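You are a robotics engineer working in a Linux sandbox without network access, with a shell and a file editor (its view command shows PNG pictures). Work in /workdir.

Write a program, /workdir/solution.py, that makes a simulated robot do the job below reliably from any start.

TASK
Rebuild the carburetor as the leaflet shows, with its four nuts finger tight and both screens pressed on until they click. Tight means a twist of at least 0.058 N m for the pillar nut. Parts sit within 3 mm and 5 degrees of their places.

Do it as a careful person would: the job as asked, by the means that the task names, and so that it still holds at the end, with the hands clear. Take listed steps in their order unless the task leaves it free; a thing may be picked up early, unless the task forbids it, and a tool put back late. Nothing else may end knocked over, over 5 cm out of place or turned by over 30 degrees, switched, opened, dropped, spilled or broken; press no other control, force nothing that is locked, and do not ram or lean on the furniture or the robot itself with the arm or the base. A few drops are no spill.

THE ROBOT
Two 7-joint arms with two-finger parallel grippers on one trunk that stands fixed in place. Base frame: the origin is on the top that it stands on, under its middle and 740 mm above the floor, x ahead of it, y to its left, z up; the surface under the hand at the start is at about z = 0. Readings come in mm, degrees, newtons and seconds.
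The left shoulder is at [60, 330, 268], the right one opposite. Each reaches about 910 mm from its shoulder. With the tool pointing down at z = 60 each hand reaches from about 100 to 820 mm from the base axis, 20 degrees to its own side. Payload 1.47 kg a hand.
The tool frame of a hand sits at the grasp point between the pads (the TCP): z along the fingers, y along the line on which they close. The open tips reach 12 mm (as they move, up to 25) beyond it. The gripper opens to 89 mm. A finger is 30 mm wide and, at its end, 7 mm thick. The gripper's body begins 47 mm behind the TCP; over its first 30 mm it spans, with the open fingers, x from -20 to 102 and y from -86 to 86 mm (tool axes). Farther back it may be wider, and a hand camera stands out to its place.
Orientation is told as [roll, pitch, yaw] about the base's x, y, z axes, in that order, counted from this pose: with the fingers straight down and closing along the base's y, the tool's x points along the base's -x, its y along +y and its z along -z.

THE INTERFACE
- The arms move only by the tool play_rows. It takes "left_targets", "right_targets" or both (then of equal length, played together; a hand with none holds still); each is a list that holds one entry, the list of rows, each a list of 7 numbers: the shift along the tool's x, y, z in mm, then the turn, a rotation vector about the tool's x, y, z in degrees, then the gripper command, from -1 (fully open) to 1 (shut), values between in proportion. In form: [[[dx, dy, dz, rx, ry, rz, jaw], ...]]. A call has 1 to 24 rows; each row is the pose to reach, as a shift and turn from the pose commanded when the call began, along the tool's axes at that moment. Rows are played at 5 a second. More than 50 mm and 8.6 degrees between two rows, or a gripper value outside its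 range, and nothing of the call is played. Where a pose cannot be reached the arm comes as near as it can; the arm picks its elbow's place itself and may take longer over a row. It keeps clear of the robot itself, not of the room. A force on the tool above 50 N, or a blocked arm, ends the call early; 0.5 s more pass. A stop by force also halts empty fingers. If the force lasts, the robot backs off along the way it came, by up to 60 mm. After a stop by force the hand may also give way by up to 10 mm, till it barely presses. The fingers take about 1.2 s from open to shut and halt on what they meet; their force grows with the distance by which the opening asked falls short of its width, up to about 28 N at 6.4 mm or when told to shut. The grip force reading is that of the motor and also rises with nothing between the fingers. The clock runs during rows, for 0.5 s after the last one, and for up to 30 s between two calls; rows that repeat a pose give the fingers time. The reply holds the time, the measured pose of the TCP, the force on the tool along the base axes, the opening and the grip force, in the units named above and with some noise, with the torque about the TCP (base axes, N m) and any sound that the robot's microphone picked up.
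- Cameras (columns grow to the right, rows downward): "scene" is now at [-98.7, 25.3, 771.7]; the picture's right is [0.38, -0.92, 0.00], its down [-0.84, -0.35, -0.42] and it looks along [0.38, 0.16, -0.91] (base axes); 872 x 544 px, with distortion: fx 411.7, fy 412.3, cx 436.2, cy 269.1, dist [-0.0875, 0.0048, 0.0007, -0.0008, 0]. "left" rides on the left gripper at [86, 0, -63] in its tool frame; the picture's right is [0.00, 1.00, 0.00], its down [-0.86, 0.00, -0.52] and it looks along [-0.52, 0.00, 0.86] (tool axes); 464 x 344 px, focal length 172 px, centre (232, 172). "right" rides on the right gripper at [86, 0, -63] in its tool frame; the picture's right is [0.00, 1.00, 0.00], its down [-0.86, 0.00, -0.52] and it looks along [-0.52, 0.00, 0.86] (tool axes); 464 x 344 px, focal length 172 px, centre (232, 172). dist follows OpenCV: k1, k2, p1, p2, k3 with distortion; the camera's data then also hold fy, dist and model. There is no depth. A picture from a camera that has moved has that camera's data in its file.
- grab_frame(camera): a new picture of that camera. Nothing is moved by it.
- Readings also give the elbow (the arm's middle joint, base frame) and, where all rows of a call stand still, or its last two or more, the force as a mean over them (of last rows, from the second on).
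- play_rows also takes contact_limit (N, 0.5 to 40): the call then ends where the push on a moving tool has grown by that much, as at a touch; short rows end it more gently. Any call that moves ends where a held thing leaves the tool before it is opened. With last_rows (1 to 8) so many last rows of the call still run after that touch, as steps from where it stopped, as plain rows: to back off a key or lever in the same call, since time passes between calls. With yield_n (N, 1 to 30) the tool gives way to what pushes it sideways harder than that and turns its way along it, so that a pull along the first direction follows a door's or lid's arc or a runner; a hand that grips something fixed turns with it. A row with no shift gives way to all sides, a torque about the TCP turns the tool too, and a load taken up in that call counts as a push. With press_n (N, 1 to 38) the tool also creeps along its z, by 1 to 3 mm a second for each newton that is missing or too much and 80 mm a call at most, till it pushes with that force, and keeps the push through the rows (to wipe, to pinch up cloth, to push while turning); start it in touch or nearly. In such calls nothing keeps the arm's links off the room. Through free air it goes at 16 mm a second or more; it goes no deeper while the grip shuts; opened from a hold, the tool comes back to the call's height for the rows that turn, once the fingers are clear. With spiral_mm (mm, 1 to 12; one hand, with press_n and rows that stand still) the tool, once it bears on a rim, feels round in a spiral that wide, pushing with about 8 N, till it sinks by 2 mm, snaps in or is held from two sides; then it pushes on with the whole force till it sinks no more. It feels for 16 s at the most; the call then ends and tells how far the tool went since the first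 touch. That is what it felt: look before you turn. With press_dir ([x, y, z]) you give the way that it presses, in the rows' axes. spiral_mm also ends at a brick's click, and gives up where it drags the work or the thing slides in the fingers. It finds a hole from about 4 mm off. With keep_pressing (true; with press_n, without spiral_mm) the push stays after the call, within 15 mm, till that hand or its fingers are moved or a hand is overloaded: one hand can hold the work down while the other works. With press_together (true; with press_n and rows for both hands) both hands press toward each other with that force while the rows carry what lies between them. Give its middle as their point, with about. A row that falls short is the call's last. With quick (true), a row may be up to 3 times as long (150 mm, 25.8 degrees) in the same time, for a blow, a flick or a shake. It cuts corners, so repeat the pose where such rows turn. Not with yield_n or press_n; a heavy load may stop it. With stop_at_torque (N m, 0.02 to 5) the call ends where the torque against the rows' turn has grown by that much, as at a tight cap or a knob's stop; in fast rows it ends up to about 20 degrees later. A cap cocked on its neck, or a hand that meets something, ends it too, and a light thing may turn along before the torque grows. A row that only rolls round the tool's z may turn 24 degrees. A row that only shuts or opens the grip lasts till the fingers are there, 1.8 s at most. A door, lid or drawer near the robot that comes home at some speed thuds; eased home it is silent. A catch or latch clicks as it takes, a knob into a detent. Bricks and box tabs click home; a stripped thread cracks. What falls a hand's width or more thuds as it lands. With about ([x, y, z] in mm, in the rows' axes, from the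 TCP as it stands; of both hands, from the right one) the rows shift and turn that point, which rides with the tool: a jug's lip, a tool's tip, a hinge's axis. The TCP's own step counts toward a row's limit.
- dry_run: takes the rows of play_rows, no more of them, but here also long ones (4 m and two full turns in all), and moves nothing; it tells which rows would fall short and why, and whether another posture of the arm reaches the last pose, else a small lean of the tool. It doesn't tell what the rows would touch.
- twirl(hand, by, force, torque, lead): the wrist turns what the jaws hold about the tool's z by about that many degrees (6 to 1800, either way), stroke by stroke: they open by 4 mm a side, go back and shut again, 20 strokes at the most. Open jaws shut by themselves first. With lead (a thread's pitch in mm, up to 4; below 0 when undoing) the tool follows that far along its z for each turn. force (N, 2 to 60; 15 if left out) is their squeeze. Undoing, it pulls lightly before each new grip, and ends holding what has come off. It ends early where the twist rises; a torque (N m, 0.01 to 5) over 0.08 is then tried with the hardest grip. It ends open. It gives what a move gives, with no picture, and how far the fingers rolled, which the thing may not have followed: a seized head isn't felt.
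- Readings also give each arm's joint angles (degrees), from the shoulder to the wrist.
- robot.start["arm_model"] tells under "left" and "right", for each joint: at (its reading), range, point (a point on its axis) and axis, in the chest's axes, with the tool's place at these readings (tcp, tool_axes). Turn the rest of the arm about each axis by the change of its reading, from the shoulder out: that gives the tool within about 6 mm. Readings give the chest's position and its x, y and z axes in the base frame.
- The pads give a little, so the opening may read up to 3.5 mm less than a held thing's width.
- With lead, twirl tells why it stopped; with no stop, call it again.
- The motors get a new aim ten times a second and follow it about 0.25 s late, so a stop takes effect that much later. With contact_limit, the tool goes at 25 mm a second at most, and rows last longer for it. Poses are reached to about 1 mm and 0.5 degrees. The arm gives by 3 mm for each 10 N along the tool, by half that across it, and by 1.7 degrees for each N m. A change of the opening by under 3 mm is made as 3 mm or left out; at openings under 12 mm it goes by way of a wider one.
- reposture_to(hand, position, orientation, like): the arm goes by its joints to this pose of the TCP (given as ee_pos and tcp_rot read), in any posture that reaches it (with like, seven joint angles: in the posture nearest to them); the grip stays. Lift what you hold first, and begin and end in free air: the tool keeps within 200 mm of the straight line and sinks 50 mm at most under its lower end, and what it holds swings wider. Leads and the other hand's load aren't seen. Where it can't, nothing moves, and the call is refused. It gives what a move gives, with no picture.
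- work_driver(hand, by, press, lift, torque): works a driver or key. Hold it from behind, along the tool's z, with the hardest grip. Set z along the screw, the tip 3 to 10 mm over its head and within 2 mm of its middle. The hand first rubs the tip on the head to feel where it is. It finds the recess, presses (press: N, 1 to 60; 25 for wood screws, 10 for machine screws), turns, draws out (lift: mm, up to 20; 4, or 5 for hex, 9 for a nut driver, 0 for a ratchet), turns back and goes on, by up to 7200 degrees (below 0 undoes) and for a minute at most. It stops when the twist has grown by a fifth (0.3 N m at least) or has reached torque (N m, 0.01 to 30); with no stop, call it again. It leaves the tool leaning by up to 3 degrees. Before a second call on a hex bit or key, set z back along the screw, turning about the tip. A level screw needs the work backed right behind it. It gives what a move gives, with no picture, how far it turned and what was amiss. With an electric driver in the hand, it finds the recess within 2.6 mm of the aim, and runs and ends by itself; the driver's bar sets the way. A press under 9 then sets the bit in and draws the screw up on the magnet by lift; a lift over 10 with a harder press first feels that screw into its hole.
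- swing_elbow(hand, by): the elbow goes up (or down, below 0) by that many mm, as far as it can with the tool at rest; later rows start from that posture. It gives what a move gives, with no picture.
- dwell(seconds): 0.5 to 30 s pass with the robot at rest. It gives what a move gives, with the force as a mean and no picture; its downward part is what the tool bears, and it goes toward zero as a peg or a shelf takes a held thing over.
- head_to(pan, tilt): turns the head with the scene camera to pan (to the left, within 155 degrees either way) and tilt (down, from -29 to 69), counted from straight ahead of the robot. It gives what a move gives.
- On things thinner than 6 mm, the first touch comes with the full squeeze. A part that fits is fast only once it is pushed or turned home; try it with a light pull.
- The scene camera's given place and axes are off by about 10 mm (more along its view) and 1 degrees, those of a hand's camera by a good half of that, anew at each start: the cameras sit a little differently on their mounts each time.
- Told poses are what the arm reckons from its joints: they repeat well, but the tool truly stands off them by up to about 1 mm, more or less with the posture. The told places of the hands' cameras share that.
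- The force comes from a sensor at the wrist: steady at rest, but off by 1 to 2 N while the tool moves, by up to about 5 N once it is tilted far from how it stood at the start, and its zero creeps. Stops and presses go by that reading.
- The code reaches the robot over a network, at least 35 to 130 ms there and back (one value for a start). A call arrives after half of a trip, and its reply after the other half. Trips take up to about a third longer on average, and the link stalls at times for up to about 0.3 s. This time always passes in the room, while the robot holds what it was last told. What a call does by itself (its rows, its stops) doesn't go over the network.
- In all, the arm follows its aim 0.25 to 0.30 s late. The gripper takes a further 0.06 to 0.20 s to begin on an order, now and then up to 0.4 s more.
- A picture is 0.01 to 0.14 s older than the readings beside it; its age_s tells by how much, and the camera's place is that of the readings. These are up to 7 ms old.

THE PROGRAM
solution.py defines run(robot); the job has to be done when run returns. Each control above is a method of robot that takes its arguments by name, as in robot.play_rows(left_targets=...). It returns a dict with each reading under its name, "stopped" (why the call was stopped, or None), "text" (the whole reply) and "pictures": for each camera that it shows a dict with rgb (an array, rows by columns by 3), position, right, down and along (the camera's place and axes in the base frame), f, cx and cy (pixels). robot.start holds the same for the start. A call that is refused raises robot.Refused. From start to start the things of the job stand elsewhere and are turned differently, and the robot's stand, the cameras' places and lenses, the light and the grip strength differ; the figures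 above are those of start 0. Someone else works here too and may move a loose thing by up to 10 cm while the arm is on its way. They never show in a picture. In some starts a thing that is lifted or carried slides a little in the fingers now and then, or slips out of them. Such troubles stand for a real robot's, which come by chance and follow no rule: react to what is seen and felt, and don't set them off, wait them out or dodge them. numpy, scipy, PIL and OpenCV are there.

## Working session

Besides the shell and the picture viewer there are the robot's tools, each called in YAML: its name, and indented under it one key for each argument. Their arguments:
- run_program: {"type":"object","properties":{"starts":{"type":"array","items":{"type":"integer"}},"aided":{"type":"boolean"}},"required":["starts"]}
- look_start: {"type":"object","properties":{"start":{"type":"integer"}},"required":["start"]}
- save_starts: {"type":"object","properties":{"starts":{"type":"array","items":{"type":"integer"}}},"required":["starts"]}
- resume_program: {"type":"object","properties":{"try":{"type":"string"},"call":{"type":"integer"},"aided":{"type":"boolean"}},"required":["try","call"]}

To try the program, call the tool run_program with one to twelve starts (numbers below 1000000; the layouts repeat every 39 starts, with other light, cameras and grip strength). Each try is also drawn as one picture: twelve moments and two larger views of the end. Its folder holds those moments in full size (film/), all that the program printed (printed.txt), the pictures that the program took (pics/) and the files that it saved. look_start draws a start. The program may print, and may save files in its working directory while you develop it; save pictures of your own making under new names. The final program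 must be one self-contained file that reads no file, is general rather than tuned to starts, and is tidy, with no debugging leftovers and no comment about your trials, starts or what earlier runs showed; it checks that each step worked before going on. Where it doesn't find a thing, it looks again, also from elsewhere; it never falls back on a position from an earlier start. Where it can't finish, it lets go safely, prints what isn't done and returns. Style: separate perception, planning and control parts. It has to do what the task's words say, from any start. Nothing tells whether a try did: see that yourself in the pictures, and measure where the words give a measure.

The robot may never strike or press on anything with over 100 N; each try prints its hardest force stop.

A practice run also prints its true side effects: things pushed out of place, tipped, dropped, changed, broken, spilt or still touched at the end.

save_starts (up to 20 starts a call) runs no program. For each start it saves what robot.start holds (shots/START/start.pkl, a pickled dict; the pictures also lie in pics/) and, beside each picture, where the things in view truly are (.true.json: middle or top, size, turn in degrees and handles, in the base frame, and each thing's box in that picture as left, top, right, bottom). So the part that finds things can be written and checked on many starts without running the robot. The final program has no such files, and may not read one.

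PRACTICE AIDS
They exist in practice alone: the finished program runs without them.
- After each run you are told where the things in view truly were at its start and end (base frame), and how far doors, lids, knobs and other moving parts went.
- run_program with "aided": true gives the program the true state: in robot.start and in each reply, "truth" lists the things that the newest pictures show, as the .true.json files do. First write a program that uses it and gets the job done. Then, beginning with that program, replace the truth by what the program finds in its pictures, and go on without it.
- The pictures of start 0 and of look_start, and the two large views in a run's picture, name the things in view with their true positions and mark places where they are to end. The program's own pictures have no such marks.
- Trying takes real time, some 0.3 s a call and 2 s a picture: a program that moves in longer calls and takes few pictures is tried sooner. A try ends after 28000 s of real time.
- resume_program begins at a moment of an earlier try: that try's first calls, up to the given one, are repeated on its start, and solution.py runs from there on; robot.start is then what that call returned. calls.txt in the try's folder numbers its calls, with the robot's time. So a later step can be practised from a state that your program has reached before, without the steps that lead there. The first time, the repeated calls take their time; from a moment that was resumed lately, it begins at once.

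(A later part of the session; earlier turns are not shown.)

```bash
cd /workdir/dev; cat p3_view.py
```

```text
# ======================================================================================
# Perception
# ======================================================================================

class View:
    """One picture with the pose of its camera, and of the hand that carries it."""

    def __init__(self, picture, camera, tool=None, gap=0.0):
        self.camera, self.tool, self.gap = camera, tool, gap
        self.focal = np.array([picture["f"], picture.get("fy", picture["f"])])
        self.centre = np.array([picture["cx"], picture["cy"]]) - 0.5
        self.lens = np.array([[self.focal[0], 0, self.centre[0]], [0, self.focal[1], self.centre[1]], [0, 0, 1]])
        rgb = np.ascontiguousarray(picture["rgb"])
        if "dist" in picture:
            rgb = cv2.undistort(rgb, self.lens, np.asarray(picture["dist"], float))
        self.size = np.array(rgb.shape[1::-1])
        self.tone = cv2.GaussianBlur(np.log(rgb.astype(np.float32) + TONE_FLOOR), (0, 0), 0.6)
        self.grain = edge_field(self.tone)
        self.screens = []
        if tool is not None:
            self.screens = [(inverse(tool), box) for box in finger_boxes(gap)]

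    @cached_property
    def softened(self):
        """The same view without its finest detail, such as the coils of a spring."""
        view = copy(self)
        view.tone = cv2.GaussianBlur(self.tone, (0, 0), 1.1)
        view.grain = edge_field(view.tone)
        return view

    def pixels(self, in_camera):
        return in_camera[..., :2] / np.maximum(in_camera[..., 2:], 1.0) * self.focal + self.centre

    def project(self, points):
        return self.pixels(carry(inverse(self.camera), points))

    def shows(self, points, border=4):
        """Which points lie in the picture with nothing known in front of them."""
        uv = self.project(points)
        good = ((uv > border) & (uv < self.size - 1 - border)).all(-1)
        for to_box, box in self.screens:
            good &= ~box.blocks(carry(to_box, self.camera[:3, 3]), carry(to_box, points))
        return good

    def detail(self, points):
        """The pixels a square mm with which level ground at some points shows; 0 where it is hidden or far aside."""
        local, height = carry(inverse(self.camera), points), self.camera[2, 3] - points[..., 2]
        steep = height > 0.55 * np.linalg.norm(local, axis=-1)
        return self.shows(points, 8) * steep * self.focal[0] ** 2 * height / np.maximum(local[..., 2], 10) ** 3

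    def outline(self, shape, pose):
        """The visible edge samples of a shape, with their pixels and the normals there."""
        edges = shape.seen_from(carry(inverse(pose), self.camera[:3, 3]))
        edges = edges[self.shows(carry(pose, edges[:, :3]))]
        uv = self.project(carry(pose, edges[:, :3]))
        along = unit(self.project(carry(pose, edges[:, :3] + 0.1 * edges[:, 3:6])) - uv)
        return edges, uv, along[:, ::-1] * [-1, 1]

    def match(self, shape, pose, reach):
        """For each visible edge sample, the picture's best edge within reach pixels across it."""
        edges, uv, normal = self.outline(shape, pose)
        if not len(edges):
            return np.zeros((0, 3)), np.zeros((0, 2)), np.zeros((0, 2)), np.zeros(0)
        offsets = np.arange(-reach - 0.5, reach + 0.51, 0.25)
        across = uv[:, None] + normal[:, None] * offsets[:, None]
        beside = normal[:, None, ::-1] * [1, -1]
        tone = (self.softened if shape.fuzzy else self).tone
        profile = sum(sample(tone, across + k * beside, cv2.INTER_CUBIC) for k in (-0.8, 0, 0.8)) / 3
        step, offsets = profile[:, 4:] - profile[:, :-4], offsets[2:-2]
        strength = np.sqrt((step ** 2).mean(-1))
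        strength[step.mean(-1) * edges[:, 6:] < 0] = 0
        peak = np.zeros_like(strength, bool)
        peak[:, 1:-1] = (strength[:, 1:-1] >= strength[:, :-2]) & (strength[:, 1:-1] > strength[:, 2:])
        best = (peak * strength * np.exp(-(offsets / reach) ** 2)).argmax(1)
        rows = np.flatnonzero(peak[np.arange(len(best)), best])
        left, middle, right = (strength[rows, best[rows] + k] for k in (-1, 0, 1))
        offset = offsets[best[rows]] + 0.125 * (left - right) / (left - 2 * middle + right)
        weight = middle ** 2 / (middle ** 2 + (2 * FAINT_EDGE) ** 2)
        return edges[rows, :3], uv[rows] + normal[rows] * offset[:, None], normal[rows], weight


TONE_FLOOR = 30.0
FAINT_EDGE = 0.025


def sample(image, uv, how=cv2.INTER_LINEAR):
    """The image's values at a two-dimensional table of pixels."""
    return cv2.remap(image, uv.astype(np.float32), None, how, borderMode=cv2.BORDER_REPLICATE)


def edge_field(tone, faint=FAINT_EDGE):
    """Each pixel's edge direction as a doubled angle, of length near 1 on a clear edge."""
    gx, gy = (cv2.Sobel(tone, cv2.CV_32F, *order, scale=1 / 8) for order in ((1, 0), (0, 1)))
    xx, yy, xy = (gx * gx).mean(-1), (gy * gy).mean(-1), (gx * gy).mean(-1)
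    return np.dstack([xx - yy, 2 * xy]) / (xx + yy + faint ** 2)[..., None]


def doubled(normal):
    return np.stack([normal[..., 0] ** 2 - normal[..., 1] ** 2, 2 * normal[..., 0] * normal[..., 1]], -1)


def support(views, shape, pose, shifts=np.zeros((1, 3))):
    """How well the pictures' edges bear out a shape, up to 1, for each of some shifts of its pose."""
    total, count = np.zeros(len(shifts)), 0
    for view in views:
        edges, _, normal = view.outline(shape, pose)
        if len(edges):
            uv = view.project(carry(pose, edges[:, :3]) + shifts[:, None])
            total += (sample((view.softened if shape.fuzzy else view).grain, uv) * doubled(normal)).sum((1, 2))
            count += len(edges)
    return total / max(count, 0.25 * len(shape.edges) * len(views), 1)


def align(views, shape, placed, spread, reaches, found=None):
    """Fits unknowns with the given spreads to the edges; placed(x, view) gives the poses of camera and shape.

    found may tell for each view where the shape shows in it to begin with.
    """
    spread = np.asarray(spread, float)
    x, free = np.zeros(len(spread)), np.flatnonzero(spread)

    def misses(x):
        parts = []
        for view, (points, uv, normal, _) in zip(views, matches):
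            camera, pose = placed(x, view)
            parts.append(((view.pixels(carry(inverse(camera) @ pose, points)) - uv) * normal).sum(1))
        return np.concatenate(parts)

    for reach in reaches:
        found = found or [view.camera @ inverse(placed(x, view)[0]) @ placed(x, view)[1] for view in views]
        matches, found = [view.match(shape, pose, reach) for view, pose in zip(views, found)], None
        weight, miss = np.concatenate([m[3] for m in matches]), misses(x)
        slope = np.stack([(misses(x + 0.01 * np.eye(len(x))[k]) - miss) / 0.01 for k in free], 1)
        step = np.zeros(len(free))
        for _ in range(6 * bool(len(miss))):
            scale = max(0.45, reach / 4, np.median(np.abs(miss + slope @ step)))
            w = weight / (scale ** 2 + (miss + slope @ step) ** 2) / 4
            normal_matrix = slope.T @ (slope * w[:, None]) + np.diag(spread[free] ** -2.0)
            step = -np.linalg.solve(normal_matrix, slope.T @ (w * miss) + x[free] / spread[free] ** 2)
        x[free] += step
    return x


def refine(views, shape, pose, spread, reaches=(3, 2, 1.5, 1.5)):
    """The pose near the given one that fits the pictures best."""
    return nudged(pose, align(views, shape, lambda x, view: (view.camera, nudged(pose, x)), spread, reaches))


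def search(views, shape, pose, reach, pitch=1.0, yaws=(0,)):
    """The best supported pose within a level reach of the given one, and its support."""
    steps = np.arange(-round(reach / pitch), round(reach / pitch) + 1) * pitch
    shifts = np.stack(np.meshgrid(steps, steps, [0.0]), -1).reshape(-1, 3)
    pivot = shift(*carry(pose, shape.bounds.middle))
    turned = [pivot @ turn(z=yaw) @ inverse(pivot) @ pose for yaw in yaws]
    scores = np.array([support(views, shape, trial, shifts) for trial in turned])
    i, j = np.unravel_index(scores.argmax(), scores.shape)
    return shift(*shifts[j]) @ turned[i], scores[i, j]


class Chart:
    """A grid on a level plane, onto which pictures are laid."""

    def __init__(self, low, high, pitch, size=None):
        self.low, self.pitch = np.array(low, float), pitch
        self.size = size or tuple(5 * int(n / 5 + 1) for n in (np.array(high) - self.low) / pitch)

    def points(self, z=0.0):
        x, y = np.meshgrid(*(self.low[k] + self.pitch * np.arange(self.size[k]) for k in (0, 1)))
        return np.stack([x, y, np.full_like(x, z)], -1)

    def lay(self, view, image, z):
        """An image of that view as it falls on the plane at height z."""
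        plane = np.array([[self.pitch, 0, self.low[0]], [0, self.pitch, self.low[1]], [0, 0, z], [0, 0, 1]])
        return cv2.warpPerspective(image, view.lens @ (inverse(view.camera) @ plane)[:3], self.size,
                                   flags=cv2.INTER_LINEAR | cv2.WARP_INVERSE_MAP, borderMode=cv2.BORDER_REPLICATE)

    def response(self, grain, edges, yaw=0.0):
        """The support of level edges, turned by yaw, for their origin at each grid point."""
        spin = turn(z=yaw)
        cells = np.round(carry(spin, edges[:, :3])[:, :2] / self.pitch).astype(int)
        half = np.abs(cells).max()
        kernel = np.zeros((2 * half + 1, 2 * half + 1, 2), np.float32)
        np.add.at(kernel, (cells[:, 1] + half, cells[:, 0] + half), -doubled(carry(spin, edges[:, 3:6])) / len(edges))
        return sum(cv2.filter2D(grain[..., k], -1, kernel[..., k], borderType=cv2.BORDER_CONSTANT) for k in (0, 1))

    def peaks(self, score, count, spacing):
        """The highest separate maxima, as level places with their cells."""
        score, found = score.copy(), []
        for _ in range(count):
            row, column = np.unravel_index(score.argmax(), score.shape)
            found.append((self.low + self.pitch * np.array([column, row]), (row, column)))
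            cv2.circle(score, (int(column), int(row)), round(spacing / self.pitch), -9.0, -1)
        return found


def spot_body(view):
    """The body's most likely pose in one picture, and its support."""
    chart = Chart((50, -500), (750, 900), 2.0)
    grain = edge_field(cv2.GaussianBlur(chart.lay(view, view.tone, DECK), (0, 0), 0.8), 0.04)
    grain *= view.shows(chart.points(DECK))[..., None]
    yaws = np.arange(-45, 46, 3)
    scores = np.array([chart.response(grain, BODY.edges, yaw) for yaw in yaws])
    (at, cell), = chart.peaks(scores.max(0), 1, 20)
    pose = shift(*at, DECK) @ turn(z=yaws[scores[:, cell[0], cell[1]].argmax()])
    pose = refine([view], BODY, pose, (8, 8, 10, 0, 0, 3), (5, 4, 3, 2, 1.5))
    seen = len(view.outline(BODY, pose)[0]) / len(BODY.edges)
    return pose, support([view], BODY, pose)[0] * min(1.0, seen / 0.7)


def calibrate(views, body):
    """The place of a hand's camera in the tool frame, the body's pose, and how well the two fit the views."""
    def placed(x, view):
        return view.tool @ mount(x), nudged(body, [x[6], x[7], 0, 0, 0, x[8]])

    def mount(x):
        return shift(*x[:3]) @ CAMERA_MOUNT @ turn(*x[3:6])

    found = []
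    for view in views:
        starts = [search([view], BODY, raised(body, up), 27, 1.5, (-2, 0, 2)) for up in (-10, 0, 10)]
        found.append(refine([view], BODY, max(starts, key=lambda start: start[1])[0], (4, 4, 8, 1, 1, 2), (4, 3, 2)))
    x = align(views, BODY, placed, (8, 8, 8, 1, 1, 1, 15, 15, 3), (2, 3, 2, 1.5, 1.5), found)
    for view in views:
        view.camera = view.tool @ mount(x)
    body = placed(x, views[0])[1]
    return mount(x), body, support(views, BODY, body)[0]


def best_views(views, point, count=5):
    detail = np.array([view.detail(np.array([point], float))[0] for view in views])
    return [views[k] for k in np.argsort(-detail)[:count] if detail[k] > 0.2 * detail.max()]


class Overlay:
    """Many views laid over each other on a level plane: what lies at its height adds up, the rest is blurred."""

    def __init__(self, views, chart):
        self.chart, self.patches = chart, []
        self.weight, coarse = np.full(chart.size[::-1], 0.05, np.float32), chart.points(22)[2::5, 2::5]
        for view in views:
            detail = cv2.erode(np.minimum(view.detail(coarse), 1).astype(np.float32), np.ones((3, 3)))
            x, y, width, height = cv2.boundingRect((detail > 0.12).astype(np.uint8))
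            if width:
                patch = Chart(chart.low + 5 * chart.pitch * np.array([x, y]), None, chart.pitch, (5 * width, 5 * height))
                weight = np.kron(detail[y:y + height, x:x + width], np.ones((5, 5), np.float32))
                cells = np.s_[5 * y:5 * (y + height), 5 * x:5 * (x + width)]
                self.patches.append((view, patch, cells, weight))
                self.weight[cells] += weight

    def mean(self, z, measure=lambda grain: grain):
        total = np.zeros((*self.weight.shape, 2), np.float32)
        for view, patch, cells, weight in self.patches:
            total[cells] += measure(edge_field(patch.lay(view, view.tone, z))) * weight[..., None]
        return total / self.weight[..., None]

    def outlines(self, edges, level, yaws, allowed, count):
        """The level poses at which some edges at that height show best."""
        grain = self.mean(level)
        score, turned = np.full(allowed.shape, -1, np.float32), np.zeros(allowed.shape)
        for yaw in yaws:
            response = np.where(allowed, self.chart.response(grain, edges, yaw), -1)
            score, turned = np.maximum(score, response), np.where(response > score, yaw, turned)
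        return [shift(*at) @ turn(z=turned[cell]) for at, cell in self.chart.peaks(score, count, 20) if allowed[cell]]

    def standing(self, kind, allowed, count):
        """The poses at which a kind of thing most likely stands."""
        edges = kind.shape.edges[(np.abs(kind.shape.edges[:, 2] - kind.level) < 2) & (kind.shape.edges[:, 5] == 0)]
        reach = np.linalg.norm(edges[:, :2], axis=1).max()
        yaws = np.arange(0, kind.period, 220 / reach) if kind.period and kind.shape.radius > 30 else (0,)
        return self.outlines(edges, kind.level, yaws, allowed, count)

    def lying(self, shape, rest, allowed, count):
        """The poses at which a shape most likely lies in that resting pose."""
        edges = shape.seen_from(carry(inverse(rest), 500 * UP))
        points, tangents = carry(rest, edges[:, :3]), edges[:, 3:6] @ rest[:3, :3].T
        edges = np.c_[points, unit(tangents * [1, 1, 0])][np.abs(tangents[:, 2]) < 0.6]
        crossed = np.c_[edges[:, :3], np.cross(UP, edges[:, 3:])]
        step = np.r_[shape.lengthwise(rest), 0, 0, 0]
        edges = np.vstack([edges, crossed[::2] + step, crossed[1::2] - step])
        return [pose @ rest for pose in self.outlines(edges, np.median(edges[:, 2]), range(0, 360, 10), allowed, count)]

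    def clutter(self, allowed, count, z=22.0):
        """The places, with a measure, where edges run in all directions as they do round a small thing."""
        def crossing(grain):
            size = 4.5 / self.chart.pitch
            strength = cv2.GaussianBlur(np.linalg.norm(grain, axis=-1), (0, 0), size)
            spare = strength - np.linalg.norm(cv2.GaussianBlur(grain, (0, 0), size), axis=-1)
            return np.sqrt(np.maximum(spare, 0))[..., None]

        score = self.mean(z, crossing)[..., 0] ** 2
        score *= allowed & (score >= cv2.dilate(score, np.ones((5, 5))))
        return [(at, score[cell]) for at, cell in self.chart.peaks(score, count, 14) if score[cell] > 0]


def colour(views, points):
    """The median brightness, warmth (red over blue) and redness (red over green) at some points."""
    tones = np.vstack([sample(view.tone, view.project(points)[None])[0] - view.white for view in views])
    return np.median(np.c_[tones.mean(1), tones[:, 0] - tones[:, 2], tones[:, 0] - tones[:, 1]], axis=0)


def examine(views, shape, pose, reach, yaws):
    """The pose near the given one at which a shape fits the views best, and its support."""
    if reach > 4:
        pose, _ = search(views, shape, pose, reach, 1.5, yaws[::2])
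    pose, _ = search(views, shape, pose, 2, 1.0, yaws)
    pose = refine(views, shape, pose, (2, 2, 0.7, 0, 0, 4 * (len(yaws) > 1)), (2, 1.5))
    return pose, support(views, shape, pose)[0]


def trial_yaws(kind):
    """The turns worth trying on a thing's proposed pose."""
    if kind in (COVER, JET_BLOCK, NUT_BLOCK, FLOAT):
        return range(-6, 7, 2)
    return range(0, kind.period or 1, 4 if kind is TRUMPET else 10)


def has_its_colour(views, kind, pose):
    return kind.colours is None or kind.colours.distance(colour(views, carry(pose, kind.shape.core))) <= 0


def covered(things, points, margin):
    """Which level places lie in or near some things."""
    hit = np.zeros(points.shape[:-1], bool)
    for thing in things:
        near = np.linalg.norm(points[..., :2] - thing.pose[:2, 3], axis=-1) < thing.shape.span + margin
        probes = points[near] * [1, 1, 0] + [0, 0, 5 if thing.upright else thing.middle[2]]
        hit[near] |= (thing.distance(probes) < margin) | (np.linalg.norm(probes - thing.pose[:3, 3], axis=-1) < 18 * (
            thing.kind in LARGE_KINDS))
    return hit


def in_rack(views, known):
    """The emulsion tubes, beside the known ones, that the views show in the holes of their block."""
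    fits = []
    for hole in (thing.pose @ shift(*at, RACK_FLOOR) for thing in known if thing.kind is JET_BLOCK for at in RACK_HOLES):
        close = best_views(views, carry(hole, (0, 0, 30)), 6)
        if close and all(apart(hole, thing.pose) > 8 for thing in known):
            fits.append((*examine(close, EMULSION.shape, hole, 2, (0,))[::-1], EMULSION))
    return choose(fits, 0.2, 14)


def take_stock(views, low, high, is_bench):
    """The things that the views clearly show to stand on the bench between two corners."""
    found, overlay = [], Overlay(views, Chart(low, high, 2.0))
    points = overlay.chart.points()
    free = is_bench(points)
    for kind in LARGE_KINDS:
        fits = []
        for pose in overlay.standing(kind, free, kind.count + 2):
            close = best_views(views, carry(pose, (0, 0, kind.level)), 6)
            if close:
                fits.append((*examine(close, kind.shape, pose, 5, trial_yaws(kind))[::-1], kind))
        chosen = choose(fits, 0.55 if kind in PARTS else 0.45, 30)
        free &= ~covered(chosen, points, 8)
        found += chosen

    found += in_rack(views, found)
    kinds = [kind for kind in SMALL_KINDS if sum(thing.kind is kind for thing in found) < kind.count]
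    overlay = Overlay(views, Chart(low, high, 1.25))
    points = overlay.chart.points()
    free = is_bench(points) & ~covered(found, points, 4)
    spots = [pose[:2, 3] for kind in kinds[::-1] for pose in overlay.standing(kind, free, kind.count + 2)]
    spots += [at for at, _ in overlay.clutter(free, 4 + sum(kind.count for kind in kinds))]
    fits, tried = [], []
    for at in spots:
        close = best_views(views, (*at, 25), 6)
        if close and all(np.linalg.norm(at - other) > 3 for other in tried):
            tried.append(at)
            for kind in kinds:
                pose, score = examine(close, kind.shape, shift(*at), 6, trial_yaws(kind))
                if has_its_colour(close, kind, pose):
                    fits.append((score, pose, kind))
    return found + choose(fits, 0.4, 14)


def choose(fits, least, spacing):
    """The best supported fits that lie apart, as things, and of each kind no more than there are."""
    chosen, taken = [], []
    for score, pose, kind in sorted(fits, key=lambda fit: -fit[0]):
        if score > least and all(apart(pose, other) > spacing for other in taken):
            taken.append(pose)
            if sum(thing.kind is kind for thing in chosen) < kind.count:
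                chosen.append(Thing(kind.shape, pose, kind))
    return chosen


def own_support(views, shape, pose):
    """A shape's support, less what it owes to lines that run on past both its ends."""
    here, *beyond = support(views, shape, pose, np.outer((0, 1, -1), shape.lengthwise(pose)))
    return here - max(0.0, min(beyond))


def has_room(shape, pose, known):
    """Whether a shape can be at a pose without lying inside some known things."""
    core = carry(pose, shape.core)
    return all((thing.distance(core) < -2).mean() < 0.05 for thing in known)


def suspects(views, low, high, is_bench, kind, known):
    """Places between two corners where a part of a kind may stand or lie, best first."""
    overlay = Overlay(views, Chart(low, high, 1.25 if kind in SMALL_KINDS else 2.0))
    points = overlay.chart.points()
    free = is_bench(points) & ~covered(known, points, 2)
    trials = [(kind.shape, pose, trial_yaws(kind)) for pose in overlay.standing(kind, free, 5)]
    for fall in kind.falls:
        shape = kind.shape.fallen
        trials += [(shape, pose, range(-12, 13, 4)) for pose in overlay.lying(shape, shape.resting(*fall), free, 8)]
    fits = []
    for shape, pose, yaws in trials:
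        close = best_views(views, carry(pose, shape.bounds.middle), 6)
        if close:
            pose, _ = examine(close, shape, pose, 5, yaws)
            if has_its_colour(close, kind, pose) and has_room(shape, pose, known):
                fits.append((own_support(close, shape, pose), carry(pose, shape.bounds.middle)[:2]))
    places = []
    for score, at in sorted(fits, key=lambda fit: -fit[0]):
        if score > 0.2 and all(np.linalg.norm(at - other) > 12 for _, other in places):
            places.append((score, at))
    note("  suspects", kind.name, [(round(score, 2), at.round()) for score, at in places[:5]])
    return places


@dataclass
class Sighting:
    """What a close look at a level place showed."""
    at: np.ndarray
    score: float
    part: Thing

    @property
    def likely(self):
        return self.score > 0.3 and (self.score > 0.36 or self.part.kind in (JET, SPRING))

    @property
    def sure(self):
        """A fallen nut takes more support, since any pair of straight edges looks like one."""
        return self.score > 0.42 and (self.score > 0.52 or self.part.shape is not NUT.shape.fallen)


def recognise(views, kind, at, known, is_bench):
    """The support of a part of a kind whose middle is near a level place, and the part as it most likely rests."""
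    fits = []
    for fall in (None, *kind.falls):
        shape = kind.shape.fallen if fall else kind.shape
        rest = shape.resting(*fall) if fall else shift(*-shape.bounds.middle[:2])
        yaws = range(0, 360 if fall else kind.period or 1, 6)
        pose, _ = search(views, shape, shift(*at) @ rest, 7.5, 1.5, yaws)
        pivot = shift(*carry(pose, shape.bounds.middle))
        for flip in (0, 180) if fall else (0,):
            turned = pivot @ turn(z=flip) @ inverse(pivot) @ pose
            fitted, _ = examine(views, shape, turned, 5, range(-6, 7, 2) if len(yaws) > 1 else (0,))
            part = Thing(shape, fitted, kind)
            if is_bench(part.middle) and has_its_colour(views, kind, fitted) and has_room(shape, fitted, known):
                fits.append((own_support(views, shape, fitted), part))
    note("  recognise", kind.name, at, len(views), [(round(s, 2), round(lean(t.pose))) for s, t in fits])
    return max(fits, key=lambda fit: fit[0], default=(0.0, None))


def shows_seated(view, kind, pose):
    """Whether a view from close above shows a part in its seat. The spring lies too deep to be seen."""
    top = carry(pose, [(x, y, kind.level) for x in (-2, 0, 2) for y in (-2, 0, 2)])
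    if kind is CHOKE:
        far_wall = top[4] + kind.shape.radius * unit((top[4] - view.camera[:3, 3]) * [1, 1, 0])
        above, below = (colour([view], far_wall + np.outer(depths, UP))[0] for depths in ((4, 7, 10), (-3, -6, -9)))
        return below < above - 0.22
    if kind in (EMULSION, JET):
        return colour([view], top)[0] > -0.95
    if kind is PLUNGER:
        return colour([view], top)[1] > 0.25
    fitted = refine([view], kind.shape, pose, (1, 1, 1.5, 0, 0, 2 * (kind.period > 60)))
    score = support([view], kind.shape, fitted)[0]
    note("  seated", fitted[:3, 3] - pose[:3, 3], wrap(heading(fitted) - heading(pose)), score)
    return kind is SPRING or score > {BOOSTER: 0.48, COVER: 0.5}.get(kind, 0.3)


def find_leaflet(views, body):
    """The pose of the leaflet that leans behind the body. Its paper gives back more blue than the wood round it."""
    foot, edges = body @ shift(240, 0, 5 - DECK), LEAFLET.edges
    close = {view for y in (-260, -130, 130, 260) for view in best_views(views, carry(foot, (0, y, 0)), 4)}
    shifts, inward = Chart((-36, -120), (30, 120), 3).points().reshape(-1, 3), 3 * np.cross((1, 0, 0), edges[:, 3:6])
    poses = [foot @ turn(z=yaw) @ LEAFLET_LEAN for yaw in np.arange(-6, 6.1, 1)]
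    contrast = np.zeros((len(poses), len(shifts)))
    for pose, total in zip(poses, contrast):
        for view in close:
            inner, outer = (view.project(carry(pose, edges[:, :3] + way) + shifts[:, None]) for way in (inward, -inward))
            step = sample(view.tone, inner)[..., 2] - sample(view.tone, outer)[..., 2]
            total += (np.clip(step, -0.3, 0.3) * ((inner > 0) & (inner < view.size)).all(-1)).sum(1)
    i, j = np.unravel_index(contrast.argmax(), contrast.shape)
    return refine(list(close), LEAFLET, shift(*shifts[j]) @ poses[i], (2, 2, 1, 0, 1, 1))


def locate(view, part, reach=6):
    """The pose near its known one at which a close view shows a part, or None."""
    leeway = 28 if part.kind is BOOSTER else 6 * bool(part.kind.period or not part.upright)
    yaws = range(-leeway, leeway + 1, 2)
    pose, _ = search([view], part.shape, part.pose, reach, 1.0, yaws)
    pose = refine([view], part.shape, pose, (2, 2, 0, 0, 0, 4 * (len(yaws) > 1)), (2, 1.5))
    pose = raised(pose, max(-pose[2, 3], 0) * part.upright)
    score = support([view], part.shape, pose)[0]
    note(" seen", pose[:3, 3] - part.pose[:3, 3], wrap(heading(pose) - heading(part.pose)), score)
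    return pose if score > (0.22 if part.kind in SMALL_KINDS or not part.upright else 0.4) else None


def locate_in_hand(view, shape, held, turns):
    """The pose in the tool frame at which a view shows a held part, which may have slid down."""
    def fit(start):
        def placed(x, view):
            return view.camera, view.tool @ shift(*x[:3]) @ start @ turn(z=x[3])

        pose = placed(align([view], shape, placed, (1, 0.6, 0.3, 2 * turns), (2, 1.5)), view)[1]
        return support([view], shape, pose)[0], inverse(view.tool) @ pose

    drops = -np.outer(np.arange(0, 10.1, 0.5), UP)
    drop = drops[support([view], shape, view.tool @ held, drops).argmax()]
    (score, pose), (slid_score, slid) = fit(held), fit(inverse(view.tool) @ shift(*drop) @ view.tool @ held)
    note("  in hand", score, drop[2], slid_score)
    return slid if slid_score > score + 0.17 else pose


def deck_white(views, body):
    """The tone of the body's bare top face, against which a camera's colours are told."""
    return np.median(np.vstack([sample(view.tone, view.project(carry(body, BARE_DECK))[None])[0] for view in views]), 0)
```

```bash
cd /workdir/dev; sed -n 1,400p p4_plan.py
```

```text
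# ======================================================================================
# Planning
# ======================================================================================

def about_z(a):
    c, s, o = np.cos(a), np.sin(a), np.zeros_like(a)
    return np.stack([c, -s, o, s, c, o, o, o, o + 1], -1).reshape(*np.shape(a), 3, 3)


def about_y(a):
    c, s, o = np.cos(a), np.sin(a), np.zeros_like(a)
    return np.stack([c, o, s, o, o + 1, o, -s, o, c], -1).reshape(*np.shape(a), 3, 3)


def strain(margin, ample, least):
    """A cost that is 0 where a margin is ample, 1 where it is least and endless below that."""
    return np.where(margin < least, np.inf, (np.maximum(ample - margin, 0) / (ample - least)) ** 2)


class Chain:
    """The kinematics of a seven-joint arm whose joint axes are upright and level by turns."""

    def __init__(self, model, chest):
        points, axes = np.array(model["point"], float), unit(np.array(model["axis"], float))
        tool = pose_of(model["tcp"], np.array(model["tool_axes"]).T)
        for k in reversed(range(7)):
            undo = shift(*points[k]) @ turn(*(-model["at"][k] * axes[k])) @ shift(*-points[k])
            points[k:], axes[k:], tool = carry(undo, points[k:]), axes[k:] @ undo[:3, :3].T, undo @ tool
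        self.limits, self.signs = np.array(model["range"], float), np.sign(axes.sum(1))
        self.shoulder, self.tool_axes = points[0] + chest, tool[:3, :3]
        self.upper, self.fore, self.hand = points[3] - points[0], points[4] - points[3], tool[:3, 3] - points[4]

    def bones(self, postures):
        """The elbow, the forearm's knee, the wrist and the flange for each posture."""
        q = np.radians(postures * self.signs).T
        upper = about_z(q[0]) @ about_y(q[1]) @ about_z(q[2])
        fore = upper @ about_y(q[3])
        hand = fore @ about_z(q[4]) @ about_y(q[5])
        elbow = self.shoulder + upper @ self.upper
        wrist = elbow + fore @ self.fore
        return elbow, elbow + fore @ (self.fore * [1, 0, 0.3]), wrist, wrist + hand @ (self.hand * [1, 0, 0.2])

    def postures(self, pose):
        """Joint angles that bring the tool to a pose, for many angles of the last joint."""
        last = np.radians(np.arange(-171.0, 172, 3))
        hand = pose[:3, :3] @ self.tool_axes.T @ about_z(-last)
        to_wrist = pose[:3, 3] - hand @ self.hand - self.shoulder
        upper, fore = np.linalg.norm(self.upper), np.linalg.norm(self.fore)
        found = []
        with np.errstate(invalid="ignore", divide="ignore"):
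            bend = np.arccos(((to_wrist ** 2).sum(1) - upper ** 2 - fore ** 2) / (2 * upper * fore))
            bend += np.arctan2(*self.upper[::2]) - np.arctan2(*self.fore[::2])
            way, way_in_fore = unit(to_wrist), unit(self.upper @ about_y(bend) + self.fore)
            hinge = hand[:, :, 1]
            along = (way * hinge).sum(1, keepdims=True)
            first = unit(way - along * hinge)
            cosine = way_in_fore[:, 2:] / np.sqrt(1 - along ** 2)
            for side in (1, -1):
                z = cosine * first + side * np.sqrt(1 - cosine ** 2) * np.cross(hinge, first)
                y = unit(np.cross(z, way)) * np.sign(way_in_fore[:, :1])
                forearm = np.stack([np.cross(y, z), y, z], -1)
                u, w = forearm @ about_y(-bend), np.swapaxes(forearm, 1, 2) @ hand
                s = np.where(u[:, 2, 0] < 0, 1, -1)
                found.append(np.c_[np.arctan2(s * u[:, 1, 2], s * u[:, 0, 2]), s * np.arccos(u[:, 2, 2]),
                                   np.arctan2(s * u[:, 2, 1], -s * u[:, 2, 0]), bend,
                                   np.arctan2(-w[:, 0, 1], w[:, 1, 1]), np.arctan2(-w[:, 2, 0], w[:, 2, 2]), last])
        found = np.degrees(np.vstack(found)) * self.signs
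        return found[((found > self.limits[:, 0]) & (found < self.limits[:, 1])).all(1)]

    def awkwardness(self, postures):
        """A cost for joints near their limits, an outstretched arm and an elbow that hangs sideways."""
        elbow, _, wrist, _ = self.bones(postures)
        margins = np.minimum(postures - self.limits[:, 0], self.limits[:, 1] - postures)
        cost = 2 * strain(margins, np.array([20, 15, 15, 13, 15, 15, 30]), 3.5).sum(1)
        cost += 3 * strain(postures[:, 3], 55, 28) + 3 * strain(-np.abs(postures[:, 4]), -50, -100)
        normal = unit(np.cross(elbow - self.shoulder, wrist - self.shoulder))
        sag = np.degrees(np.arcsin(np.abs(normal[:, 2])))
        return np.where(elbow[:, 2] < self.shoulder[2] + 20, np.inf, cost + 4 * strain(-sag, 0, -45))

    def can_screw(self, posture):
        """Whether the last joint has room for a full stroke clockwise."""
        return self.limits[6, 1] - self.signs[6] * posture[6] > 220

    def bearing(self, pose):
        return np.degrees(np.arctan2(*(pose[:2, 3] - self.shoulder[:2])[::-1]))

    def radius(self, pose):
        return np.linalg.norm(pose[:2, 3] - self.shoulder[:2])

    def place(self, radius, bearing, z):
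        return np.r_[self.shoulder[:2] + carry(turn(z=bearing), (radius, 0, 0))[:2], z]


WORK_REACH = np.array([300, 410])


class Room:
    """Where things are, and what the arms must keep clear of."""

    def __init__(self, chains, body):
        pole = [Drum(52, 0, 60), Box((-60, -27, 0), (30, 27, 340)), Box((-160, -35, 300), (10, 35, 850))]
        column = [Drum(64, 0, 15), Drum(54, 0, 200), Drum(62, 200, 330)]
        self.pole = Thing(Shape(pole), np.eye(4))
        self.columns = {chain: Thing(Shape(column), shift(*chain.shoulder[:2])) for chain in chains}
        self.idle_arms = {chain: Thing(Shape([Drum(136, 197, 620)]), shift(*chain.shoulder[:2])) for chain in chains}
        # The robot keeps its hands farther from itself than a touch would need.
        round_pole = [Drum(60, 0, 68), Box((-68, -35, 0), (38, 35, 340)), Box((-168, -43, 292), (18, 43, 850))]
        round_column = Shape([Drum(73, 0, 60, top_radius=77), Drum(75, 60, 190), Drum(83, 190, 350)])
        self.shunned = [Thing(Shape(round_pole), np.eye(4)), *(Thing(round_column, c.pose) for c in self.columns.values())]
        self.body = Thing(BODY_BLOCK, body)
        wall = Box((385, -2000, 0), (500, 2000, 1000))
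        next_station = [Box((-90, -1400, 0), (400, -545, 190)), Box((-95, -545, 0), (160, -475, 75)),
                        Box((-95, -475, 0), (160, -422, 40)), Box((160, -545, 0), (215, -442, 190))]
        self.bench = Thing(Shape([wall, *next_station]), raised(body, -DECK))
        self.leaflet = Thing(Shape([Box((0, -300, 0), (60, 300, 320))]), body @ shift(215, 0, -DECK) @ LEAFLET_LEAN)
        self.things = []

    def count(self, kind):
        return sum(thing.kind is kind for thing in self.things)

    def work_area(self):
        """The middle of the place where the parts are laid out."""
        return self.body.pose[:2, 3] + (30, 15)

    def screens(self):
        """Boxes that hide what lies behind them, each with the way into its frame."""
        corners = [(-50, -72), (90, -72), (90, 72), (-50, 72), (-50, -72)]
        body = [Box((*a, -14), (*b, 0)) for a, b in zip(corners, corners[1:])]
        body += [Box((-50, -72, -16), (90, 72, -14)), Box((-30, -72, -DECK), (80, 72, -16))]
        return [*((inverse(self.body.pose), box) for box in body), (np.eye(4), Box((-40, -25, 0), (28, 25, 330))),
                *((inverse(column.pose), Box((-45, -45, 0), (45, 45, 300))) for column in self.columns.values())]

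    def is_bench(self, points):
        """Which level places a loose part may lie on."""
        places = points * [1, 1, 0] + [0, 0, 10]
        local, behind = carry(inverse(self.body.pose), places), carry(LEAFLET_LEAN @ inverse(self.leaflet.pose), places)
        free = (local[..., 1] > -405) & (local[..., 0] < 360) & (points[..., 0] > 15)
        free &= (np.abs(local[..., 0] - 15) > 66) | (np.abs(local[..., 1]) > 86)
        free &= (behind[..., 0] < 0) | (np.abs(behind[..., 1]) > 208)
        for thing in [self.pole, *self.columns.values()]:
            free &= thing.distance(places) > 11
        return free

    def bench_cells(self, middle, reach):
        """Places spread over the bench within a reach, or two, of a middle, at the height of a small part."""
        cells = Chart(middle - reach, middle + reach, 25).points(25).reshape(-1, 3)
        return cells[self.is_bench(cells) & (np.abs(cells[:, :2] - middle) <= reach).all(1)]

    def other_arms(self, chain):
        return [idle for other, idle in self.idle_arms.items() if other is not chain]

    def nearness(self, poses, skin, things, ample, least):
        """For each pose of something with that skin, a cost for coming near the bench or some things."""
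        points = carry(poses, skin)
        cost = np.where(points[..., 2].min(1) < max(least, 0.6), np.inf, 0.0)
        for thing in things:
            near = (thing.distance(poses[:, :3, 3]) < 165 + ample) & (cost < np.inf)
            if near.any():
                local = carry(inverse(thing.pose), points[near])
                near_points = np.linalg.norm(local, axis=-1) < thing.shape.span + ample
                room = np.full(near_points.shape, np.inf)
                for solid in thing.shape.solids:
                    room[near_points] = solid.distance(local[near_points])
                    cost[near] += 3 * strain(room.min(1), ample, least)
        return cost

    def hand_cost(self, chain, poses, skin, ample=14.0, least=0.3, leave_out=()):
        things = [*self.shunned, *self.other_arms(chain), self.body, self.bench, self.leaflet, *self.things]
        return self.nearness(poses, skin, [thing for thing in things if thing not in leave_out], ample, least)

    def part_cost(self, poses, skin, leave_out):
        things = [self.pole, *self.columns.values(), self.body, self.bench, self.leaflet, *self.things]
        return self.nearness(poses, skin, [thing for thing in things if thing not in leave_out], 6, -1)

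    def cramped(self, chain, poses, skin):
        """Which poses leave the hand too little room for moving fast."""
        return self.hand_cost(chain, np.asarray(poses), skin, 15, 14) == np.inf

    def arm_cost(self, chain, postures, pose):
        """For each posture, a cost for what the arm's links come near, its own shoulder included."""
        bones = np.array(chain.bones(postures))
        points = np.concatenate([bones[:-1] + share * np.diff(bones, axis=0) for share in (0.25, 0.5, 0.75, 1)])
        others = [self.pole, *self.other_arms(chain), *(column for other, column in self.columns.items() if other is not chain)]
        room = np.min([thing.distance(points) for thing in [*others, self.body, self.bench, self.leaflet]], axis=(0, 1))
        room = np.minimum(room, points[..., 2].min(0) - 25)
        housing = chain.shoulder + about_z(np.radians(postures[:, 0] * chain.signs[0])) @ [0, 78 * chain.signs[0], 0]
        balls = [(bones[2], 50), (bones[3], 42), (carry(pose, (0, 0, -110)), 55), (carry(pose, (80, 0, -80)), 30)]
        own = [self.columns[chain].distance(middle) - radius for middle, radius in balls[:2]]
        own += [np.linalg.norm(middle - housing, axis=1) - 52 - radius for middle, radius in balls]
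        return 3 * strain(room, 110, 55) + 3 * strain(np.min(own, axis=0), 35, 2)

    def best_posture(self, chain, pose):
        """The best posture for a pose and its cost, which is endless if there is none."""
        postures = chain.postures(pose)
        cost = chain.awkwardness(postures)
        postures, cost = postures[cost < np.inf], cost[cost < np.inf]
        if not len(postures):
            return None, np.inf
        cost += self.arm_cost(chain, postures, pose)
        return postures[cost.argmin()], cost.min()


def effort(a, b, pitch, angle):
    """How many steps of that length or angle lead from one pose to another."""
    return max(np.linalg.norm(b[:3, 3] - a[:3, 3]) / pitch, np.linalg.norm(rotation_vector(b @ inverse(a))) / angle)


TALLEST_PART = 52.0


def plan_way(room, chain, start, posture, goal, goal_posture, skin, low=False):
    """Poses that swing round the arm's foot to a goal and rise where something is in the way.

    The hand turns the way that its last joint allows. A low way stays near the bench for as long as it can.
    """
    sweep = wrap(chain.bearing(goal) - chain.bearing(start))
    swing = sweep - chain.signs[6] * ((0 if goal_posture is None else goal_posture[6]) - posture[6])
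    swing += wrap(heading(goal) - heading(start) - swing)
    unswung, radii, heights = turn(z=-swing) @ goal, (chain.radius(start), chain.radius(goal)), (start[2, 3], goal[2, 3])
    best = np.inf, None

    def height(share):
        from_top = share if heights[0] > heights[1] else 1 - share
        return min(heights) + (not low) * np.ptp(heights) * (1 - from_top ** 2)

    for detour, bulge in enumerate((0, 70, -70, 140, -140)):
        if best[0] <= 2 + detour:
            break
        length = np.hypot(abs(radii[1] - radii[0]) + 2 * abs(bulge), np.radians(sweep) * max(radii))
        shares = np.linspace(0, 1, 2 + int(max(length / 22, abs(swing) / 15, effort(start, unswung, np.inf, 12))))
        way = np.array([pose_of(
            chain.place(np.interp(s, (0, 1), radii) + bulge * np.sin(np.pi * s), chain.bearing(start) + s * sweep, height(s)),
            (turn(z=s * swing) @ between(start, unswung, s))[:3, :3]) for s in shares])
        way[:, 2, 3] += np.maximum(TALLEST_PART + 6 - carry(way, skin)[..., 2].min(1), 0)
        blocked = np.arange(len(way))
        while len(blocked) and way[:, 2, 3].max() < 400:
            blocked = blocked[room.cramped(chain, way[blocked], skin)]
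            way[blocked, 2, 3] += 18
        ticks = np.arange(len(way))
        way[:, 2, 3] = (way[:, 2, 3] - 35 * np.maximum(np.abs(ticks - ticks[:, None]) - 1, 0)).max(1)
        cost = max(min(room.best_posture(chain, pose)[1], 30) for pose in way[::2])
        cost += 50 * len(blocked) + detour + max(way[:, 2, 3].max() - max(*heights, 220), 0) / 40
        best = min(best, (cost, way), key=lambda pair: pair[0])
    return [*best[1], goal]


def thinned(way, count):
    return [way[k] for k in np.unique(np.linspace(0, len(way) - 1, count).round().astype(int))]


LOOKING_GAP = 30.0


def viewpoint(room, chain, pose):
    """The posture in which the hand can look from a pose, or None."""
    posture, cost = room.best_posture(chain, pose)
    return posture if cost < 2 and room.hand_cost(chain, pose[None], hand_skin(LOOKING_GAP), 40, 16)[0] < np.inf else None


def plan_calibration(room, chain):
    """Poses, with their postures, that show the body to a hand's camera from well apart."""
    middle, stops = room.body.pose @ shift(20), []
    for swing, along, aside, height in ((-120, -30, 0, 72), (-60, -10, 50, 95), (0, -40, -50, 80),
                                        (60, 10, -20, 110), (120, -35, 45, 75)):
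        pose = hand_at(*middle[:2, 3], DECK + height, chain.bearing(middle) + swing) @ shift(along, aside)
        for outward in (0, 20, -20, 40, -40):
            moved = nudged(pose, np.r_[outward * unit(middle[:2, 3] - chain.shoulder[:2]), 0, 0, 0, 0])
            posture = viewpoint(room, chain, moved)
            if posture is not None:
                stops.append((moved, posture))
                break
    return stops


def plan_survey(room, chains, view, cells, need, height=185.0, most=28):
    """For each arm, poses and postures that together show the cells with the needed pixels a square mm."""
    if not len(cells):
        return {chain: [] for chain in chains}
    low, high = cells.min(0) - 60, cells.max(0) + 61
    places = [(x, y) for x in np.arange(max(low[0], 140), max(high[0], 141), 60) for y in np.arange(low[1], high[1], 60)]
    poses = [hand_at(x, y, height, yaw) for x, y in places for yaw in range(0, 360, 45)]
    walls = [room.body, room.pole, *room.columns.values()]
    gains = np.zeros((len(poses), len(cells)), np.float32)
    for pose, gain in zip(poses, gains):
        camera = pose @ CAMERA_MOUNT
        points, way = carry(inverse(camera), cells), unit(camera[:3, 3] - cells)
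        uv = view.pixels(points)
        seen = np.flatnonzero(((uv > 25) & (uv < view.size - 25)).all(1) & (way[:, 2] > 0.66))
        rays = (cells[seen] + way[seen] * np.array([15, 40, 70, 100, 130, 170])[:, None, None]).reshape(-1, 3)
        seen = seen[np.min([wall.distance(rays) for wall in walls], axis=0).reshape(6, -1).min(0) > 3]
        gain[seen] = np.minimum(view.focal[0] ** 2 * (camera[2, 3] - cells[seen, 2]) / points[seen, 2] ** 3, need / 2.2)
    need, tours, worth = np.full(len(cells), need, np.float32), {chain: [] for chain in chains}, None
    while sum(map(len, tours.values())) < most:
        if worth is None:
            worth = np.minimum(gains, need).sum(1)
        k = worth.argmax()
        if worth[k] < max(0.3, 0.004 * len(cells)):
            break
        for chain in sorted(chains, key=lambda c: np.linalg.norm(poses[k][:2, 3] - c.shoulder[:2])):
            posture = viewpoint(room, chain, poses[k])
            if posture is not None and abs(posture[6]) < 140:
                tours[chain].append((poses[k], posture))
                need, worth = np.maximum(need - gains[k], 0), None
                break
        gains[k] = 0
        if worth is not None:
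            worth[k] = 0
    return tours


def in_short_order(stops, pose, posture):
    """The stops in an order that wastes little travel."""
    def length(order):
        way = [(pose, posture), *order]
        return sum(max(apart(a, b) / ROW_SHIFT, abs(p[6] - q[6]) / ROW_TURN) for (a, p), (b, q) in zip(way, way[1:]))

    while True:
        turned = [stops[:i] + stops[i:j][::-1] + stops[j:] for j in range(len(stops) + 1) for i in range(j - 1)]
        best = min(turned, key=length, default=stops)
        if length(best) > length(stops) - 0.1:
            return stops
        stops = best


@dataclass(frozen=True)
class Hold:
    """How a kind of part is held. Heights count from its foot."""
    width: float          # between the pads
    zone: tuple           # the heights between which the pads can bear on it
    tips: float           # the height of the fingertips when it is held from above
    yaws: tuple = tuple(range(0, 360, 15))
    floor: float = 0.0    # the fingertips must stay above this
    along: float = 0.0
    squeeze: float = 99.0
    narrowest: float = 0.0  # the least width, where it depends on how the part lies
    spare: float = 13.0   # how much wider the fingers open to get round it

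    @property
    def open_gap(self):
        return self.width + self.spare

    def fits(self, gap):
        return (self.narrowest or self.width) - 5.5 < gap < self.width + 2.5


HOLDS = {CHOKE: Hold(37.5, (1, 25), 13),
         BOOSTER: Hold(37.5, (1, 23), 12, (0, 15, 30, 150, 165, 180, 195, 210, 330, 345)),
         EMULSION: Hold(10, (34, 48), 32),
         JET: Hold(8, (15, 28), 16),
         FLOAT: Hold(28, (3, 23), 14, (0, 180)),
         SPRING: Hold(15, (1, 20), 10.5),
         PLUNGER: Hold(10.6, (26, 36), 26.5, floor=12),
         COVER: Hold(22, (7, 23), 9, (0, 180), floor=6, along=21),
         TRUMPET: Hold(48.5, (33, 36), 22, floor=5),
         NUT: Hold(12, (5, 46), 35, tuple(range(0, 360, 60))),
         SCREEN: Hold(56, (1, 11), 3.5, squeeze=4.5, narrowest=54)}
OTHER_HOLDS = {BOOSTER: Hold(46, (1, 23), 12, (45, 60, 75, 90, 105, 120, 135, 225, 240, 255, 270, 285, 300, 315), narrowest=37.5),
               FLOAT: Hold(66, (3, 22), 14, (90, 270)),
               NUT: Hold(13.8, (20, 46), 35, tuple(range(30, 360, 60)), narrowest=12)}


@dataclass(frozen=True, eq=False)
class Seat:
    """Where a part goes on the body. The heights are those of its foot."""
    kind: Kind
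    at: tuple
    home: float
    enters: float = 0.0   # where it meets the rim, or the studs
    hover: float = STUD_TOP + 9
    yaw: float = 0.0
    proud: float = 0.0    # how far over its home it stays until it is fastened

    @property
    def rests(self):
        return self.home + self.proud

    @property
    def let_go(self):
        """The height at which the hand lets go: where the part rests, or where the fingertips come near the body."""
        return max(self.rests, 1.5 - HOLDS[self.kind].tips)

    @property
    def bottoms_out(self):
        return self.let_go == self.rests

    @property
    def deepest(self):
        """The height down to which the hand feels its way."""
        return self.let_go - 2.5 * self.bottoms_out

    @property
    def deep_enough(self):
        return self.let_go + (3.5 if self.bottoms_out else 2)

    @property
    def approach(self):
        """The height from which the hand feels its way."""
        return max(self.enters + 4, self.deep_enough + 2)

    @property
```

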